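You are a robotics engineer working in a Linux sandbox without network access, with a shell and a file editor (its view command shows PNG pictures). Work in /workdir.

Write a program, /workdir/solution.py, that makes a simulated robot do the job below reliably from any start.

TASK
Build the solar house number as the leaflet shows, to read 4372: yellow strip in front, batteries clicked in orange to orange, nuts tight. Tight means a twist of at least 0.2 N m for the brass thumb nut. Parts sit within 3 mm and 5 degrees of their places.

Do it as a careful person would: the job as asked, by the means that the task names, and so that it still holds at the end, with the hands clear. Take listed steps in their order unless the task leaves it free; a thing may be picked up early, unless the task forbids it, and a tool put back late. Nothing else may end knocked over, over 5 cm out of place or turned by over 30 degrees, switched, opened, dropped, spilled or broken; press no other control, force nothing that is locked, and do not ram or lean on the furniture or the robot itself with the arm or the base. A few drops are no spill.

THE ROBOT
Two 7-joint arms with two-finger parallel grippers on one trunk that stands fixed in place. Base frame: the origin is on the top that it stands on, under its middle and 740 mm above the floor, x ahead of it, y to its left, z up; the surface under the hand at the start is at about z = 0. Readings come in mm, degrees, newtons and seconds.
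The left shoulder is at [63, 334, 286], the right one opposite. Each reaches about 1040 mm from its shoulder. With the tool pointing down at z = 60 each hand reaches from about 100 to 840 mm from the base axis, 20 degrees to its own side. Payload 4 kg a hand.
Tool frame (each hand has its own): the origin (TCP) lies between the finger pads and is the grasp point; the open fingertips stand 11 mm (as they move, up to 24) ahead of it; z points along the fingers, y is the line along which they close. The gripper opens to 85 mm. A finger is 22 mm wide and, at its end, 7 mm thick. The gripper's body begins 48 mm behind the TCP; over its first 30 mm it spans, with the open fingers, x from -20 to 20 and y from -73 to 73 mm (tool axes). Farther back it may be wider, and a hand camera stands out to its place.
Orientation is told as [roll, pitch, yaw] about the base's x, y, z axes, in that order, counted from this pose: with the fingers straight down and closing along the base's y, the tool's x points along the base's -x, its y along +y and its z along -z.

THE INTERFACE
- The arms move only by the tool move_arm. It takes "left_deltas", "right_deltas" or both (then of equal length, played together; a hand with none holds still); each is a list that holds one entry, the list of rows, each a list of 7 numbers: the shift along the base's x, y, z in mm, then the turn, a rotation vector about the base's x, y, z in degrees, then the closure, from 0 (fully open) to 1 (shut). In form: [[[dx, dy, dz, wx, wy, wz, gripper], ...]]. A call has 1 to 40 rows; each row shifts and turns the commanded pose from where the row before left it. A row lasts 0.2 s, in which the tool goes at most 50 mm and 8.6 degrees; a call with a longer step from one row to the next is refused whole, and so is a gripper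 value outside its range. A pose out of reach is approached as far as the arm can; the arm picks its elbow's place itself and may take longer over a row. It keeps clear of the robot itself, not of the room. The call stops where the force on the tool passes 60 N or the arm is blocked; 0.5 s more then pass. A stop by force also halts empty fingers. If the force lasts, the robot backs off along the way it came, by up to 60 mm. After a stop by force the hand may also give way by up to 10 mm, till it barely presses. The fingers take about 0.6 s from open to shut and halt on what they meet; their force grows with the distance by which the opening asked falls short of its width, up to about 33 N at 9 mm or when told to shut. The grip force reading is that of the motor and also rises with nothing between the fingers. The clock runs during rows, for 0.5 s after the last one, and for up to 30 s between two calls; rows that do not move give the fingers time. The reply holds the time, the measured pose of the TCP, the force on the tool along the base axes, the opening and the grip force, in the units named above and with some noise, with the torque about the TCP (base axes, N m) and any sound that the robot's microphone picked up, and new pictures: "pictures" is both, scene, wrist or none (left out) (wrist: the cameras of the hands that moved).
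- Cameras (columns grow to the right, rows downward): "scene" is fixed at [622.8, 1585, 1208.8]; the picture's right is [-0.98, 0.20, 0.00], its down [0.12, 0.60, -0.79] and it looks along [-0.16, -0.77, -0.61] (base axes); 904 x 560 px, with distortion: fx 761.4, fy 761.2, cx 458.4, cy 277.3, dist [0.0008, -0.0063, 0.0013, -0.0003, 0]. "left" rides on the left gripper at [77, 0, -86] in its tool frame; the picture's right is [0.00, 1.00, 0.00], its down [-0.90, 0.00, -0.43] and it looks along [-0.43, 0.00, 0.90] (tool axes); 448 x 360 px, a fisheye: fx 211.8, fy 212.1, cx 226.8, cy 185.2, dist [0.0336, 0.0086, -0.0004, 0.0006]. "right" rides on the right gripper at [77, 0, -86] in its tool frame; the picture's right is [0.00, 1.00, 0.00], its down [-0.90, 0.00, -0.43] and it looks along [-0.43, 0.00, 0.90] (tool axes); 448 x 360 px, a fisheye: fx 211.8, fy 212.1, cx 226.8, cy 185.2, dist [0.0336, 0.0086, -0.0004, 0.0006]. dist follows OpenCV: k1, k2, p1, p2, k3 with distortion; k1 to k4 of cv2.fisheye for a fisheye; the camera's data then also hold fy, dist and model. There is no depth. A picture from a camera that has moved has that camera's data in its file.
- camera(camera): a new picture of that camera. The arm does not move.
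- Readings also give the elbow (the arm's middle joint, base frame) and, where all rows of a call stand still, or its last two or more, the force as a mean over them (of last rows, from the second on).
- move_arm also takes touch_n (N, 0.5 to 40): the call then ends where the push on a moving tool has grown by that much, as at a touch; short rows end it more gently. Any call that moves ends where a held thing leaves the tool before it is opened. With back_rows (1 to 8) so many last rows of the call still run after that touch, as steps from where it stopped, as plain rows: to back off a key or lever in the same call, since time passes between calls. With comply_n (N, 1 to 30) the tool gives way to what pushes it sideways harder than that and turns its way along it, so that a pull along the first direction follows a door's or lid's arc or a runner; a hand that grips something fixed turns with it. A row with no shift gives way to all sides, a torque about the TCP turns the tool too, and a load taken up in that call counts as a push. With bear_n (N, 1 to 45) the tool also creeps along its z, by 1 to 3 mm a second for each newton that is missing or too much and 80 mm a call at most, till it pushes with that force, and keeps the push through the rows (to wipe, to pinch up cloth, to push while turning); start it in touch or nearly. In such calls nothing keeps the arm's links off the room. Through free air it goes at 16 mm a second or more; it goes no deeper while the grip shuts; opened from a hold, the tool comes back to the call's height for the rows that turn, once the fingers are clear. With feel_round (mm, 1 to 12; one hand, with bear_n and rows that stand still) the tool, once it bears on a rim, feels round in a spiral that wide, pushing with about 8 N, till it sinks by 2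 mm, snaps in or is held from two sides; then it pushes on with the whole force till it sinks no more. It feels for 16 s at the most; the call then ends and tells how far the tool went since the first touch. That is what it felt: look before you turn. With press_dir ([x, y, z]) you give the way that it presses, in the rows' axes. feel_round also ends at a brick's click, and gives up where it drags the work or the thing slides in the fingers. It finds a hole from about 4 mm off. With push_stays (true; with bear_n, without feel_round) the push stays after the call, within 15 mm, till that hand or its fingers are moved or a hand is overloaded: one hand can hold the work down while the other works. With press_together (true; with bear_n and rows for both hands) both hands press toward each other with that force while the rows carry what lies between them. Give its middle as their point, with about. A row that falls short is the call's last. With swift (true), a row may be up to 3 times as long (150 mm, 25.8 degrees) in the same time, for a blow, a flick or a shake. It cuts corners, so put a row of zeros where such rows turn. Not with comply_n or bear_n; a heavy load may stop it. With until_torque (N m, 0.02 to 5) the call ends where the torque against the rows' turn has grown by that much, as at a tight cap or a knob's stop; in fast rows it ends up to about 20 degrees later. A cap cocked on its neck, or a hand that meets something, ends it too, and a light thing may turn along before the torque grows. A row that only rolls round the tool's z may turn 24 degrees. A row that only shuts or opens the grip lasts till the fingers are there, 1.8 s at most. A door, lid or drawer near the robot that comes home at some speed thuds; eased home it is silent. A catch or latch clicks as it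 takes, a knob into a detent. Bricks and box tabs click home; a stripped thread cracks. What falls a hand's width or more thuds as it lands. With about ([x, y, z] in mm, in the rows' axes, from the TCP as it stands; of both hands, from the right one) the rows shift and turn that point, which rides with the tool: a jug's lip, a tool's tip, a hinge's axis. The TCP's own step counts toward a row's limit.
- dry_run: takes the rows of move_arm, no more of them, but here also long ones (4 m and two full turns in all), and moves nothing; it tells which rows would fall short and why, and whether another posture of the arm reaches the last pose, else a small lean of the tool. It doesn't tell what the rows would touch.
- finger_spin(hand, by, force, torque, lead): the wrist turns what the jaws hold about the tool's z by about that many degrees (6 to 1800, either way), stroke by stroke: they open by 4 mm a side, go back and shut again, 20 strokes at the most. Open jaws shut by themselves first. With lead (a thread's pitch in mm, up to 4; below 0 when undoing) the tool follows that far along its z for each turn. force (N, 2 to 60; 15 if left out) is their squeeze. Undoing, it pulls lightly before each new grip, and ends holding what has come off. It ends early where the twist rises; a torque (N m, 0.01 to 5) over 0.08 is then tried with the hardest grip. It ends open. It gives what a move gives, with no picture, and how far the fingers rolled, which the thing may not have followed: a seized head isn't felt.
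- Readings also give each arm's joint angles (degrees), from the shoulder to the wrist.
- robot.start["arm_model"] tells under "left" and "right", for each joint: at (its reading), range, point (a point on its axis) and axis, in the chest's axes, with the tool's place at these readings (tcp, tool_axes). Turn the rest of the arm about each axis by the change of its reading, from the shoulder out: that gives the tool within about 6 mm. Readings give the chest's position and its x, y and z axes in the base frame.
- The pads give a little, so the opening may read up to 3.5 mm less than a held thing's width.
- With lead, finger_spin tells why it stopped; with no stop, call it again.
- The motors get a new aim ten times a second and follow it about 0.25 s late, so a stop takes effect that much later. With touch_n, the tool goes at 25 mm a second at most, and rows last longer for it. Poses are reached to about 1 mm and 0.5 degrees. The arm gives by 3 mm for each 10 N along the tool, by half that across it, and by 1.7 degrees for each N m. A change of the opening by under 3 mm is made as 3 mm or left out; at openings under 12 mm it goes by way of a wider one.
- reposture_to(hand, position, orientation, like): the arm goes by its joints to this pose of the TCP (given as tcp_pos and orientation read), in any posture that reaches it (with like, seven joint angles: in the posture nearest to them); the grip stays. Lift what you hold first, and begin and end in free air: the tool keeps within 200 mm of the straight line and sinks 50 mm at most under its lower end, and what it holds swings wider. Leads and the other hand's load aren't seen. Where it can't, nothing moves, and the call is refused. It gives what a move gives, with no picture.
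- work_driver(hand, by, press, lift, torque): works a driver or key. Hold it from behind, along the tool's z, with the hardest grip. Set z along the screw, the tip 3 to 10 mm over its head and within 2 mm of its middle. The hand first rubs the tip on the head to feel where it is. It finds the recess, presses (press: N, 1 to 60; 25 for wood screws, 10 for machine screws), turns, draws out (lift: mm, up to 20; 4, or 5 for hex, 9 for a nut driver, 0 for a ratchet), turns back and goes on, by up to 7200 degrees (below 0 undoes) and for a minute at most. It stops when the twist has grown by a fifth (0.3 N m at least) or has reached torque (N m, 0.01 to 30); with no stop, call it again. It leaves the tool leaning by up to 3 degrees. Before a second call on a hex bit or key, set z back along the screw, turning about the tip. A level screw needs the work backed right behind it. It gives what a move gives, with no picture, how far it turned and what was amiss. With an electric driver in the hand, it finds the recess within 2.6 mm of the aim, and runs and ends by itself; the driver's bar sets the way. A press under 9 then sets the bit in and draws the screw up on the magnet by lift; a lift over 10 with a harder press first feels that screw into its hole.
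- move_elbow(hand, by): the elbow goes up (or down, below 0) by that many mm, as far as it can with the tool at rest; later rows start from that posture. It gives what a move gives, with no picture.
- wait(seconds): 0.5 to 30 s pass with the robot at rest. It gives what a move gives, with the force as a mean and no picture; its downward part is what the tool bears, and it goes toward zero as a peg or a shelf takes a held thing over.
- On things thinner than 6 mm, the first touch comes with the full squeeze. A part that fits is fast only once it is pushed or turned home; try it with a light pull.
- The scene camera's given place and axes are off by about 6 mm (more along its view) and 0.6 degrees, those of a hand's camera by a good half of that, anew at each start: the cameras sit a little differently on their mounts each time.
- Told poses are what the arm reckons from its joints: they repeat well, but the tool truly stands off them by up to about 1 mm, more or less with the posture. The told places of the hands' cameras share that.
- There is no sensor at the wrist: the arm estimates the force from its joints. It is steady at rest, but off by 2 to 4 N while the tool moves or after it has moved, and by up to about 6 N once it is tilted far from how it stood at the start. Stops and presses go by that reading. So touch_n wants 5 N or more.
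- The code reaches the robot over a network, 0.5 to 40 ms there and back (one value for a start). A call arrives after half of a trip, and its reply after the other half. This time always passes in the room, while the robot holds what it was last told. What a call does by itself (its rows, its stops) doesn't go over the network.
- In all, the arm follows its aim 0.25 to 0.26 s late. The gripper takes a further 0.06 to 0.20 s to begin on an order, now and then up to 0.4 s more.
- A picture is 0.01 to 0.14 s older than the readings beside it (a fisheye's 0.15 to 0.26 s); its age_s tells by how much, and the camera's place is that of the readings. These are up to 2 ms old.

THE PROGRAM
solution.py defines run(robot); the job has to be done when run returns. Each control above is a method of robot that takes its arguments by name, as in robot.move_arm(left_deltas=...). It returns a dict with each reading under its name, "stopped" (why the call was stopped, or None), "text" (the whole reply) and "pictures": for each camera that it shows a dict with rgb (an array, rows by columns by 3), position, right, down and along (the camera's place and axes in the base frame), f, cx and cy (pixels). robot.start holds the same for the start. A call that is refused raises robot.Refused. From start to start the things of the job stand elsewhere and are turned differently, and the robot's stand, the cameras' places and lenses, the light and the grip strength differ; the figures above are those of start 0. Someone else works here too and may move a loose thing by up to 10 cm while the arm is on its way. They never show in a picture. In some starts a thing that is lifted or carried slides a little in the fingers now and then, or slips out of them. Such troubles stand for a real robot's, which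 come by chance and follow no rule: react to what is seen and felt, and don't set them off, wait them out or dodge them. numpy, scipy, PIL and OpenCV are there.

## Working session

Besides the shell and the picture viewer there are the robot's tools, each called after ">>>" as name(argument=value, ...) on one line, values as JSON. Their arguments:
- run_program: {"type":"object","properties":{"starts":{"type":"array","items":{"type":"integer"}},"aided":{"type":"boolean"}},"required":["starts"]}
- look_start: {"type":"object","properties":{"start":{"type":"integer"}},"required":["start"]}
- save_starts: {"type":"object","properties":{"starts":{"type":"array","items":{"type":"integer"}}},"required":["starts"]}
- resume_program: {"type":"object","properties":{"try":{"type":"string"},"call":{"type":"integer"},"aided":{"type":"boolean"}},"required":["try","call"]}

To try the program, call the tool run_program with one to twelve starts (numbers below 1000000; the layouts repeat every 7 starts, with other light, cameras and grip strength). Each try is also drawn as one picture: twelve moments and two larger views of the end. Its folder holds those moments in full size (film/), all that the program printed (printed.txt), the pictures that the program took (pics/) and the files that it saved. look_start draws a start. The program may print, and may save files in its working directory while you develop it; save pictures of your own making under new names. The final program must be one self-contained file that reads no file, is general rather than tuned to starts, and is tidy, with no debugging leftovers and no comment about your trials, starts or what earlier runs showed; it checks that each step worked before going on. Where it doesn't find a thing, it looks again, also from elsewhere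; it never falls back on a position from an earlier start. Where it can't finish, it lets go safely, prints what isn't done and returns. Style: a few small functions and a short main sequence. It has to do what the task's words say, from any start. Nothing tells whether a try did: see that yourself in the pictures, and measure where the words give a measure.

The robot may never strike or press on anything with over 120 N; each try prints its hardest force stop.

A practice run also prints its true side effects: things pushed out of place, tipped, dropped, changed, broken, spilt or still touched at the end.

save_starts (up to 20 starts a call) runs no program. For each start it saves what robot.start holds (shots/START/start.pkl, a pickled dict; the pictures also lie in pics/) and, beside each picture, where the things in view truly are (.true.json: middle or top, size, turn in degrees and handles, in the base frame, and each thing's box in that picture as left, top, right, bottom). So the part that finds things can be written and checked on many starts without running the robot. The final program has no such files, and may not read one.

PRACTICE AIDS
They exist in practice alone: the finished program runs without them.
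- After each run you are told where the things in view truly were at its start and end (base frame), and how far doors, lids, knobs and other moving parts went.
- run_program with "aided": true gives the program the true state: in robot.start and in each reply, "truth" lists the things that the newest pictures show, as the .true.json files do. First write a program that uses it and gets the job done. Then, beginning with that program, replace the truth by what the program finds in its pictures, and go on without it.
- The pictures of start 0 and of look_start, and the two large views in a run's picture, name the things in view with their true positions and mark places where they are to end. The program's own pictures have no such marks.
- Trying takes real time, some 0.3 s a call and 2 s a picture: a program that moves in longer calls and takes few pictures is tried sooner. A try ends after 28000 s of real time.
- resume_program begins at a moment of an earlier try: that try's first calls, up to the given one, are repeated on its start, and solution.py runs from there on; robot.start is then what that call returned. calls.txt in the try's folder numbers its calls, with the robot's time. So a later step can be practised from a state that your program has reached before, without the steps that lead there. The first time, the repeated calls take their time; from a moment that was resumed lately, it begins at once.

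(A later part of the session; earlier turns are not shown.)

View /workdir/v/a.png

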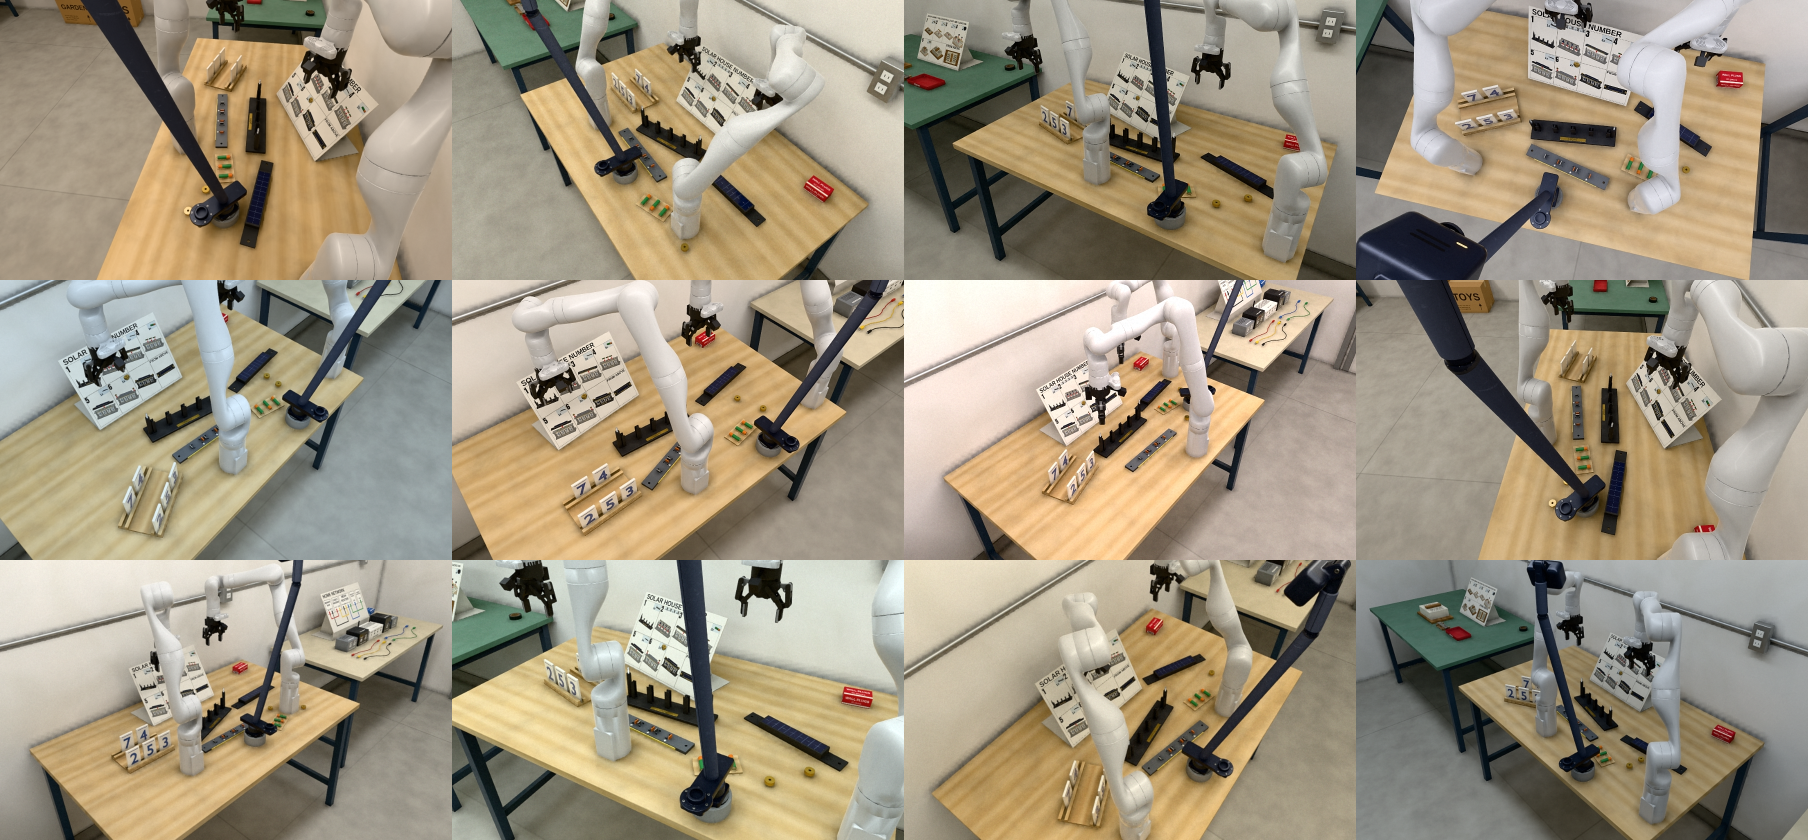

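```bash
mkdir -p /workdir/dev; cd /workdir; cat > dev/base.py <<'EOF'
import numpy as np, cv2, pickle, time
from scipy.spatial.transform import Rotation as Rot
R0 = np.diag([-1.0, 1.0, -1.0])
def rot(rpy): return Rot.from_euler('xyz', rpy, degrees=True).as_matrix() @ R0
def rpy_of(R): return Rot.from_matrix(R @ R0).as_euler('xyz', degrees=True)
def Rz(a): return Rot.from_euler('z', a, degrees=True).as_matrix()
def Ry(a): return Rot.from_euler('y', a, degrees=True).as_matrix()
def Rx(a): return Rot.from_euler('x', a, degrees=True).as_matrix()
CAM_P = np.array([77., 0, -86.])
class Bot:
    def __init__(s, robot):
        s.r = robot; s.last = robot.start; s.grip = {'left':0.,'right':0.}; s.n=0
    def pose(s, h): return np.array(s.last[h+'_tcp_pos'], float), rot(s.last[h+'_orientation'])
    def rows(s, h, p, R, g=None, step=45., turn=8.):
        p0, Ra = s.pose(h)
        d = np.asarray(p, float) - p0
        w = Rot.from_matrix(R @ Ra.T).as_rotvec(degrees=True)
        n = int(max(1, np.ceil(np.linalg.norm(d)/step), np.ceil(np.linalg.norm(w)/turn)))
        g = s.grip[h] if g is None else g
        return [[*map(float,d/n), *map(float,w/n), float(g)] for _ in range(n)]
    def go(s, h, p, R, g=None, step=45., turn=8., **kw):
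        rows = s.rows(h, p, R, g, step, turn)
        if g is not None: s.grip[h]=g
        while rows:
            s.last = s.r.move_arm(**{h+'_deltas':[rows[:40]]}, **kw); rows=rows[40:]
            if s.last['stopped']: print('stopped', s.last['stopped']); break
        q, Q = s.pose(h)
        e=np.linalg.norm(q-p)
        if e>2: print('short', h, np.round(p), np.round(q-p,1), s.last['text'][:300])
        return s.last
    def shot(s, h, name):
        s.r.wait(seconds=0.5)
        r = s.r.camera(camera=h)
        pic = r['pictures'][h]
        pickle.dump({'pic':pic,'truth':r.get('truth'),'tcp':s.pose(h) if h!='scene' else None}, open(name+'.pkl','wb'))
        cv2.imwrite(name+'.png', pic['rgb'][:,:,::-1])
        return r
def cam_look(cam_pos, yaw, pitch):
    """tool pose putting the camera at cam_pos; pitch 0 = fingers down, camera looks 25.4 deg forward"""
    R = Rz(yaw) @ Ry(pitch) @ R0
    return np.asarray(cam_pos,float) - R @ CAM_P, R
def truth(r, name):
    t=r['truth']
    t=t['things'] if isinstance(t,dict) else t
    return [x for x in t if name in x['name']]
EOF
cat > dev/e1.py <<'EOF'
def run(robot):
    b = Bot(robot)
    print(robot.start['truth'])
    print([m for m in dir(robot)])
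    import os; print(os.getcwd())
    lf = truth(robot.start,'leaflet')[0]
    c = np.array(lf['centre']); yaw = lf['yaw']+90
    F = Rz(yaw)
    # camera in front of leaflet
    k=0
    p,R=b.pose('right'); b.go('right',[350,-420,400],R)
    for (dy,dz) in [(130,60),(45,60),(-45,60),(-130,60),(-130,-30),(-45,-30),(45,-30),(130,-30)]:
        cam = c + F @ np.array([-175+dz*0.5, dy, 85+dz])
        p,R = cam_look(cam, yaw, -20)
        b.go('left', p, R)
        b.shot('left', f'leaf{k}'); k+=1
    r=robot.camera(camera='scene'); print(r.keys(), r['text'])
EOF
cat dev/base.py dev/e1.py > solution.py
```

```text
(no output)
```

>>> run_program(starts=[4], aided=true)

```text
start 4: the program ran to its end; ended at 19 s after 26 calls; force stops 0; side effects: none; picture: runs/002_start4/film.png
truly, at the start (base frame, mm): house number frame middle [258.0, -32.0, 65.0], turned -83.0 degrees; number four tile middle [340.0, 306.0, 53.0], turned -64.0 degrees; number three tile middle [258.0, 224.0, 53.0], turned -64.0 degrees; number seven tile middle [304.0, 378.0, 53.0], turned -64.0 degrees; number two tile middle [189.0, 363.0, 53.0], turned -64.0 degrees; lamp rail middle [122.0, -38.0, 11.0], turned -102.0 degrees; solar panel hood middle [363.0, -407.0, 12.0], turned -113.0 degrees; solar light battery middle [185.0, -269.0, 13.0], turned -12.0 degrees; solar light battery middle [176.0, -310.0, 13.0], turned 168.0 degrees; solar light battery middle [168.0, -351.0, 13.0], turned -12.0 degrees; brass thumb nut middle [109.0, -456.0, 8.0], turned -107.0 degrees; brass thumb nut middle [208.0, -479.0, 8.0], turned -67.0 degrees; leaflet middle [526.0, -11.0, 133.0], turned -95.0 degrees; number five tile middle [224.0, 293.0, 53.0], turned -64.0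 degrees; cell rest middle [176.0, -310.0, 4.0], turned -102.0 degrees; grooved tile rack middle [273.0, 318.0, 11.0], turned -64.0 degrees
truly, at the end (base frame, mm): house number frame middle [258.0, -32.0, 65.0], turned -83.0 degrees; number four tile middle [340.0, 306.0, 53.0], turned -64.0 degrees; number three tile middle [258.0, 224.0, 53.0], turned -64.0 degrees; number seven tile middle [304.0, 378.0, 53.0], turned -64.0 degrees; number two tile middle [189.0, 363.0, 53.0], turned -64.0 degrees; lamp rail middle [122.0, -38.0, 11.0], turned -102.0 degrees; solar panel hood middle [363.0, -407.0, 12.0], turned -113.0 degrees; solar light battery middle [185.0, -269.0, 13.0], turned -12.0 degrees; solar light battery middle [176.0, -310.0, 13.0], turned 168.0 degrees; solar light battery middle [168.0, -351.0, 13.0], turned -12.0 degrees; brass thumb nut middle [109.0, -456.0, 8.0], turned -107.0 degrees; brass thumb nut middle [208.0, -479.0, 8.0], turned -67.0 degrees; leaflet middle [526.0, -11.0, 133.0], turned -95.0 degrees; grooved tile rack middle [273.0, 318.0, 11.0], turned -64.0 degrees; number five tile middle [224.0, 293.0, 53.0], turned -64.0 degrees; cell rest middle [176.0, -310.0, 4.0], turned -102.0 degrees
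re': [258.0, 224.0, 53.0], 'size': [60.0, 9.0, 90.0], 'yaw': -64.0, 'tilt': 0, 'foot_top_z': [8.0, 98.0]}, {'name': 'number seven tile', 'centre': [304.0, 378.0, 53.0], 'size': [60.0, 9.0, 90.0], 'yaw': -64.0, 'tilt': 0, 'foot_top_z': [8.0, 98.0]}, {'name': 'number two tile', 'centre': [189.0, 363.0, 53.0], 'size': [60.0, 9.0, 90.0], 'yaw': -64.0, 'tilt': 0, 'foot_top_z': [8.0, 98.0]}, {'name': 'lamp rail', 'centre': [122.0, -38.0, 11.0], 'size': [330.0, 50.0, 22.0], 'yaw': -102.0, 'tilt': 0, 'foot_top_z': [0.0, 22.0]}, {'name': 'solar panel hood', 'centre': [363.0, -407.0, 12.0], 'size': [330.0, 48.0, 24.0], 'yaw': -113.0, 'tilt': 0, 'foot_top_z': [0.0, 24.0]}, {'name': 'solar light battery', 'centre': [185.0, -269.0, 13.0], 'size': [50.0, 14.0, 14.0], 'yaw': -12.0, 'tilt': 0, 'foot_top_z': [6.0, 20.0]}, {'name': 'solar light battery', 'centre': [176.0, -310.0, 13.0], 'size': [50.0, 14.0, 14.0], 'yaw': 168.0, 'tilt': 0, 'foot_top_z': [6.0, 20.0]}, {'name': 'solar light battery', 'centre': [168.0, -351.0, 13.0], 'size': [50.0, 14.0, 14.0], 'yaw': -12.0, 'tilt': 0, 'foot_top_z': [6.0, 20.0]}, {'name': 'brass thumb nut', 'centre': [109.0, -456.0, 8.0], 'size': [26.0, 26.0, 16.0], 'yaw': -107.0, 'tilt': 0, 'foot_top_z': [0.0, 16.0]}, {'name': 'brass thumb nut', 'centre': [208.0, -479.0, 8.0], 'size': [26.0, 26.0, 16.0], 'yaw': -67.0, 'tilt': 0, 'foot_top_z': [0.0, 16.0]}, {'name': 'leaflet', 'centre': [526.0, -11.0, 133.0], 'size': [420.0, 193.0, 265.0], 'yaw': -95.0, 'tilt': 0, 'foot_top_z': [0.0, 265.0]}, {'name': 'number five tile', 'centre': [224.0, 293.0, 53.0], 'size': [60.0, 9.0, 90.0], 'yaw': -64.0, 'tilt': 0, 'foot_top_z': [8.0, 98.0]}, {'name': 'cell rest', 'centre': [176.0, -310.0, 4.0], 'size': [130.0, 68.0, 8.0], 'yaw': -102.0, 'tilt': 0, 'foot_top_z': [0.0, 9.0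]}, {'name': 'grooved tile rack', 'centre': [273.0, 318.0, 11.0], 'size': [230.0, 150.0, 22.0], 'yaw': -64.0, 'tilt': 0, 'foot_top_z': [0.0, 22.0]}]
['Refused', '__class__', '__delattr__', '__dict__', '__dir__', '__doc__', '__eq__', '__firstlineno__', '__format__', '__ge__', '__getattr__', '__getattribute__', '__getstate__', '__gt__', '__hash__', '__init__', '__init_subclass__', '__le__', '__lt__', '__module__', '__ne__', '__new__', '__reduce__', '__reduce_ex__', '__repr__', '__setattr__', '__sizeof__', '__static_attributes__', '__str__', '__subclasshook__', '__weakref__', '_answer', '_n', 'start']
/workdir/runs/002_start4
dict_keys(['stopped', 'text', 'taken', 'truth', 'pictures']) taken
```

```bash
cd /workdir; ls runs/002_start4 runs/002_start4/*/; cat runs/002_start4/calls.txt | cut -c1-200 | head; cat > dev/mont.py <<'EOF'
import sys,cv2,numpy as np
# mont.py out cols scale files...
out,cols,sc=sys.argv[1],int(sys.argv[2]),float(sys.argv[3])
ims=[cv2.imread(f) for f in sys.argv[4:]]
ims=[cv2.resize(i,None,fx=sc,fy=sc,interpolation=cv2.INTER_CUBIC if sc>1 else cv2.INTER_AREA) for i in ims]
H=max(i.shape[0] for i in ims);W=max(i.shape[1] for i in ims)
ims=[cv2.copyMakeBorder(i,0,H-i.shape[0],0,W-i.shape[1],0) for i in ims]
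for i,f in zip(ims,sys.argv[4:]): cv2.putText(i,f.split('/')[-1][:-4],(4,14),0,0.45,(0,0,255),1)
while len(ims)%cols: ims.append(np.zeros_like(ims[0]))
cv2.imwrite(out,np.vstack([np.hstack(ims[k:k+cols]) for k in range(0,len(ims),cols)]))
EOF
python3 dev/mont.py v/a.png 4 1 runs/002_start4/leaf*.png
```

```text
runs/002_start4:
calls.txt
film
film.png
leaf0.pkl
leaf0.png
leaf1.pkl
leaf1.png
leaf2.pkl
leaf2.png
leaf3.pkl
leaf3.png
leaf4.pkl
leaf4.png
leaf5.pkl
leaf5.png
leaf6.pkl
leaf6.png
leaf7.pkl
leaf7.png
pics
printed.txt
solution.py

runs/002_start4/film/:
00_0s.png
01_0s.png
02_6s.png
03_6s.png
04_12s.png
05_12s.png
06_17s.png
07_17s.png
08_19s.png
09_19s.png
10_19s.png
11_19s.png

runs/002_start4/pics/:
000_left.json
000_left.png
000_right.json
000_right.png
000_scene.json
000_scene.png
004_left.json
004_left.png
008_left.json
008_left.png
011_left.json
011_left.png
014_left.json
014_left.png
018_left.json
018_left.png
021_left.json
021_left.png
025_left.json
025_left.png
028_left.json
028_left.png
029_scene.json
029_scene.png
1 1.4 s move_arm
2 2.7 s move_arm
3 3.7 s wait
4 3.8 s camera
5 4.7 s move_arm
6 5.8 s wait
7 5.8 s camera
8 7.1 s move_arm
9 8.2 s wait
10 8.2 s camera
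```

View /workdir/v/a.png

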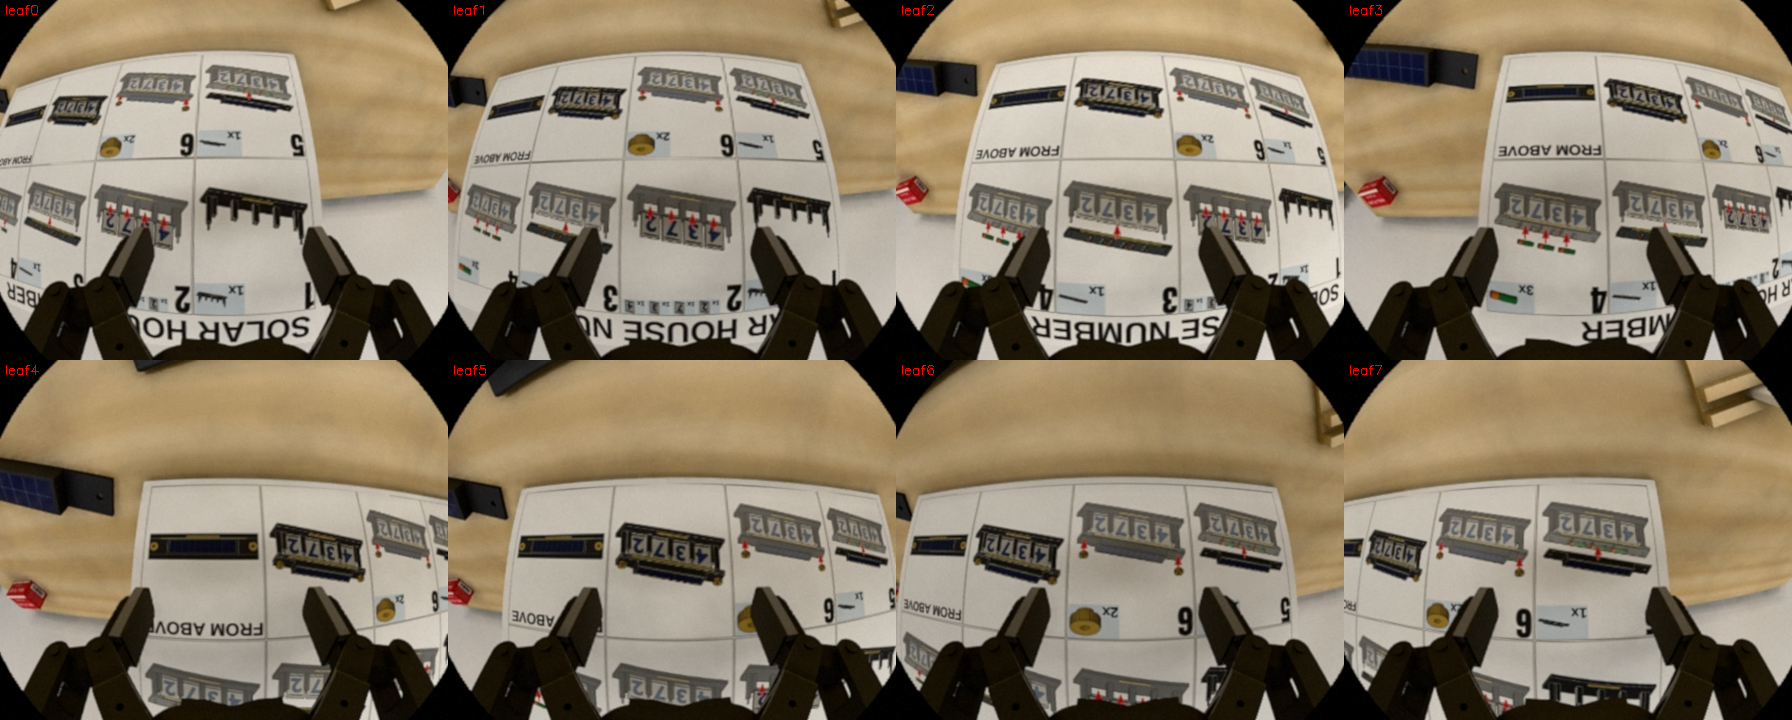

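```bash
cd /workdir; python3 -c "
import cv2,numpy as np
def c(k,x0,y0,w=170,h=150):
    im=cv2.imread(f'runs/002_start4/leaf{k}.png')[y0:y0+h,x0:x0+w][::-1,::-1]
    return cv2.resize(im,None,fx=3,fy=3,interpolation=cv2.INTER_LANCZOS4)
cv2.imwrite('v/a.png',np.vstack([np.hstack([c(0,170,165),c(1,150,165),c(2,140,165),c(3,130,165)]),np.hstack([c(7,170,125),c(6,160,125),c(5,140,125),c(4,120,125)])]))
"
```

```text
(no output)
```

View /workdir/v/a.png

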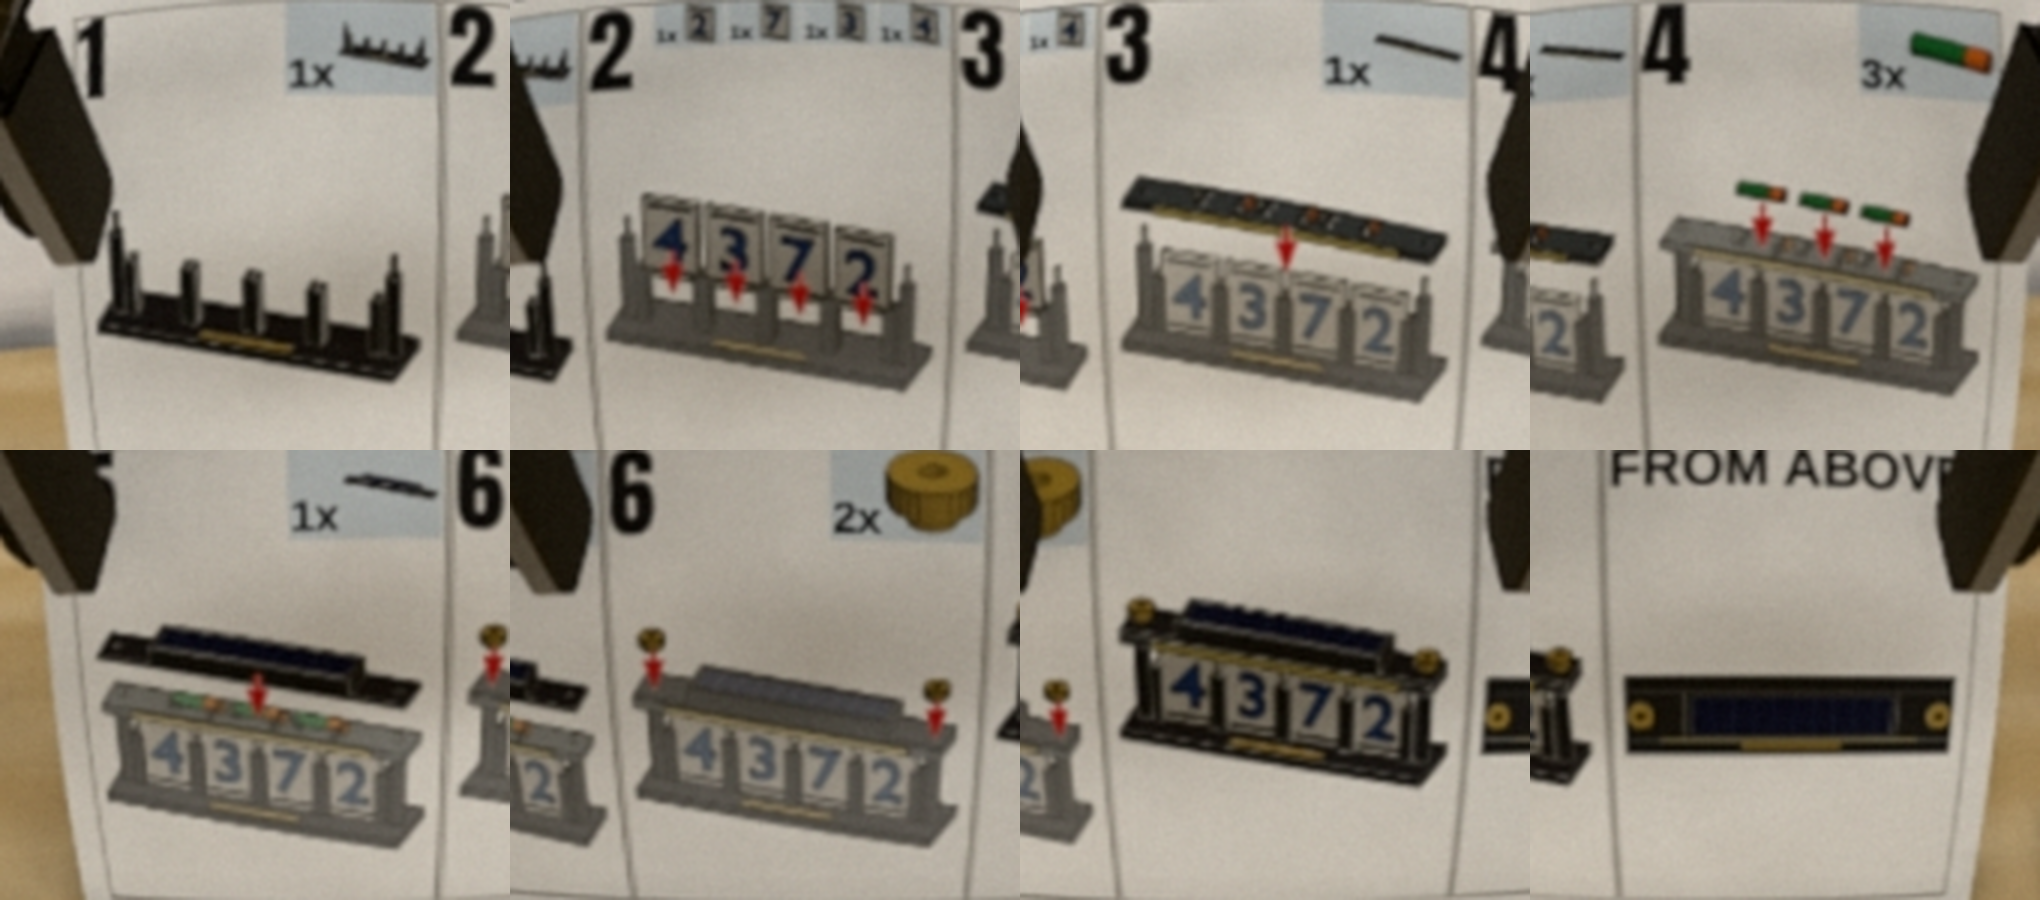

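```bash
cd /workdir; cat > dev/e2.py <<'EOF'
def run(robot):
    b = Bot(robot)
    T = {}
    for t in robot.start['truth']: T.setdefault(t['name'],[]).append(t)
    def view(h,name,thing,local,yaw_off,pitch, tag):
        t=T[thing][0]; F=Rz(t['yaw']); c=np.array(t['centre']); c[2]=0
        p,R=cam_look(c+F@np.array(local), t['yaw']+90+yaw_off, pitch)
        b.go(h,p,R); b.shot(h,tag)
    # local x: along thing (to the right seen from front), local y: away
    h='left'
    p,R=b.pose('right'); b.go('right',[330,-450,380],R)
    k=0
    for x in (-130,-66,0,66,130):
        view(h,'f','house number frame',[x,-30,255],0,0,f'frame{k}');k+=1
    for x in (-130,0,130):
        view(h,'f','house number frame',[x,-70,215],0,-10,f'frame{k}');k+=1
    for x in (-130,0,130):
        view(h,'f','house number frame',[x,0,260],0,20,f'frame{k}');k+=1
    p,R=b.pose(h); b.go(h,p+[0,0,80],R)
    k=0
    for x in (-70,0,70):
        view(h,'f','grooved tile rack',[x,-70,240],0,0,f'rack{k}');k+=1
    for x in (-70,70):
        view(h,'f','grooved tile rack',[x,-130,215],0,-15,f'rack{k}');k+=1
    view(h,'f','grooved tile rack',[0,0,260],0,20,f'rack{k}');k+=1
    p,R=b.pose(h); b.go(h,p+[0,0,80],R)
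    h='right'
    k=0
    for x in (-130,0,130):
        view(h,'f','solar panel hood',[x,-30,150],0,0,f'hood{k}');k+=1
    for x in (-130,0,130):
        view(h,'f','solar panel hood',[x,-90,120],0,-10,f'hood{k}');k+=1
    p,R=b.pose(h); b.go(h,p+[0,0,100],R)
    t=T['brass thumb nut'][1]
    for k,(d,z,pi) in enumerate([(40,135,0),(10,140,15)]):
        p,R=cam_look(np.array(t['centre'])+[-d,0,z],0,pi); b.go(h,p,R); b.shot(h,f'nut{k}')
    p,R=b.pose(h); b.go(h,p+[0,0,100],R)
    view(h,'f','cell rest',[0,0,160],0,0,'rest0')
    view(h,'f','cell rest',[0,0,160],60,0,'rest1')
    p,R=b.pose(h); b.go(h,p+[0,0,100],R)
    k=0
    for x in (130,65,0,-65):
        view(h,'f','lamp rail',[x,-20,140],0,0,f'rail{k}');k+=1
EOF
cat dev/base.py dev/e2.py > solution.py
```

```text
(no output)
```

>>> run_program(starts=[4], aided=true)

```text
start 4: the program ran to its end; ended at 100 s after 99 calls; force stops 0; side effects: none; picture: runs/003_start4/film.png
truly, at the start (base frame, mm): house number frame middle [258.0, -32.0, 65.0], turned -83.0 degrees; number four tile middle [340.0, 306.0, 53.0], turned -64.0 degrees; number three tile middle [258.0, 224.0, 53.0], turned -64.0 degrees; number seven tile middle [304.0, 378.0, 53.0], turned -64.0 degrees; number two tile middle [189.0, 363.0, 53.0], turned -64.0 degrees; lamp rail middle [122.0, -38.0, 11.0], turned -102.0 degrees; solar panel hood middle [363.0, -407.0, 12.0], turned -113.0 degrees; solar light battery middle [185.0, -269.0, 13.0], turned -12.0 degrees; solar light battery middle [176.0, -310.0, 13.0], turned 168.0 degrees; solar light battery middle [168.0, -351.0, 13.0], turned -12.0 degrees; brass thumb nut middle [109.0, -456.0, 8.0], turned -107.0 degrees; brass thumb nut middle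 [208.0, -479.0, 8.0], turned -67.0 degrees; leaflet middle [526.0, -11.0, 133.0], turned -95.0 degrees; number five tile middle [224.0, 293.0, 53.0], turned -64.0 degrees; cell rest middle [176.0, -310.0, 4.0], turned -102.0 degrees; grooved tile rack middle [273.0, 318.0, 11.0], turned -64.0 degrees
truly, at the end (base frame, mm): house number frame middle [258.0, -32.0, 65.0], turned -83.0 degrees; number four tile middle [340.0, 306.0, 53.0], turned -64.0 degrees; number three tile middle [258.0, 224.0, 53.0], turned -64.0 degrees; number seven tile middle [304.0, 378.0, 53.0], turned -64.0 degrees; number two tile middle [189.0, 363.0, 53.0], turned -64.0 degrees; lamp rail middle [122.0, -38.0, 11.0], turned -102.0 degrees; solar panel hood middle [363.0, -407.0, 12.0], turned -113.0 degrees; solar light battery middle [185.0, -269.0, 13.0], turned -12.0 degrees; solar light battery middle [176.0, -310.0, 13.0], turned 168.0 degrees; solar light battery middle [168.0, -351.0, 13.0], turned -12.0 degrees; brass thumb nut middle [109.0, -456.0, 8.0], turned -107.0 degrees; brass thumb nut middle [208.0, -479.0, 8.0], turned -67.0 degrees; number five tile middle [224.0, 293.0, 53.0], turned -64.0 degrees; grooved tile rack middle [273.0, 318.0, 11.0], turned -64.0 degrees; cell rest middle [176.0, -310.0, 4.0], turned -102.0 degrees; leaflet middle [526.0, -11.0, 133.0], turned -95.0 degrees
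short left [212. 366. 152.] [ 46.8 -51.8   0.8] time_s: 43.6
left_tcp_pos: [259.1, 314.5, 152.7]
left_orientation: [0.0, -7.8, 25.8]
left_ft_force: [2.5, 0.6, -0.9]
left_ft_torque: [-0.17, 0.38, 0.1]
left_grip_width: 85.1
left_grasp_force: 0.1
left_joint angles: [-8.8, -3.9, -18.7, 145.2, 6.2, 32.2, 139.1]
left_elbow: [28.8, 331.1, 705.2]
left ha
short right [ 251. -326.   74.] [ -0.8 -47.9  22.3] time_s: 77.8
left_tcp_pos: [311.2, 337.4, 232.9]
left_orientation: [0.0, 19.6, 26.4]
left_ft_force: [1.5, 1.5, -1.9]
left_ft_torque: [-0.35, 0.3, 0.11]
left_grip_width: 85.1
left_grasp_force: 0.0
left_joint angles: [-41.8, 16.1, -40.5, 110.6, 2.1, 75.0, 153.5]
left_elbow: [138.9, 410.0, 691.0]
right
short right [ 228. -253.   74.] [  23.7 -119.2   22.1] time_s: 80.0
left_tcp_pos: [311.2, 337.3, 232.9]
left_orientation: [0.0, 19.7, 26.4]
left_ft_force: [1.5, 1.4, -1.9]
left_ft_torque: [-0.36, 0.3, 0.12]
left_grip_width: 85.1
left_grasp_force: 0.1
left_joint angles: [-41.8, 16.1, -40.5, 110.6, 2.1, 75.0, 153.5]
left_elbow: [138.9, 410.0, 691.0]
right
short right [ 151. -177.   54.] [  68.7 -132.6   96.7] time_s: 84.7
left_tcp_pos: [311.3, 337.2, 232.8]
left_orientation: [0.0, 19.7, 26.3]
left_ft_force: [1.5, 1.4, -1.8]
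left_ft_torque: [-0.34, 0.29, 0.12]
left_grip_width: 85.1
left_grasp_force: 0.0
left_joint angles: [-41.8, 16.1, -40.5, 110.6, 2.1, 75.0, 153.5]
left_elbow: [140.1, 409.9, 691.1]
righ
short right [ 164. -113.   54.] [  44.9 -155.2   77.8] time_s: 93.1
left_tcp_pos: [311.3, 337.3, 232.9]
left_orientation: [0.0, 19.7, 26.4]
left_ft_force: [1.4, 1.5, -1.9]
left_ft_torque: [-0.37, 0.27, 0.13]
left_grip_width: 85.1
left_grasp_force: 0.0
left_joint angles: [-41.8, 16.1, -40.5, 110.6, 2.0, 75.0, 153.5]
left_elbow: [139.1, 409.9, 691.2]
righ
```

```bash
cd /workdir; R=runs/003_start4; python3 dev/mont.py v/a.png 4 1.1 $R/frame?.png $R/frame10.png; python3 dev/mont.py v/b.png 4 1.1 $R/rack?.png $R/hood?.png;  python3 dev/mont.py v/c.png 4 1.1 $R/nut?.png $R/rest?.png $R/rail?.png
```

```text
(no output)
```

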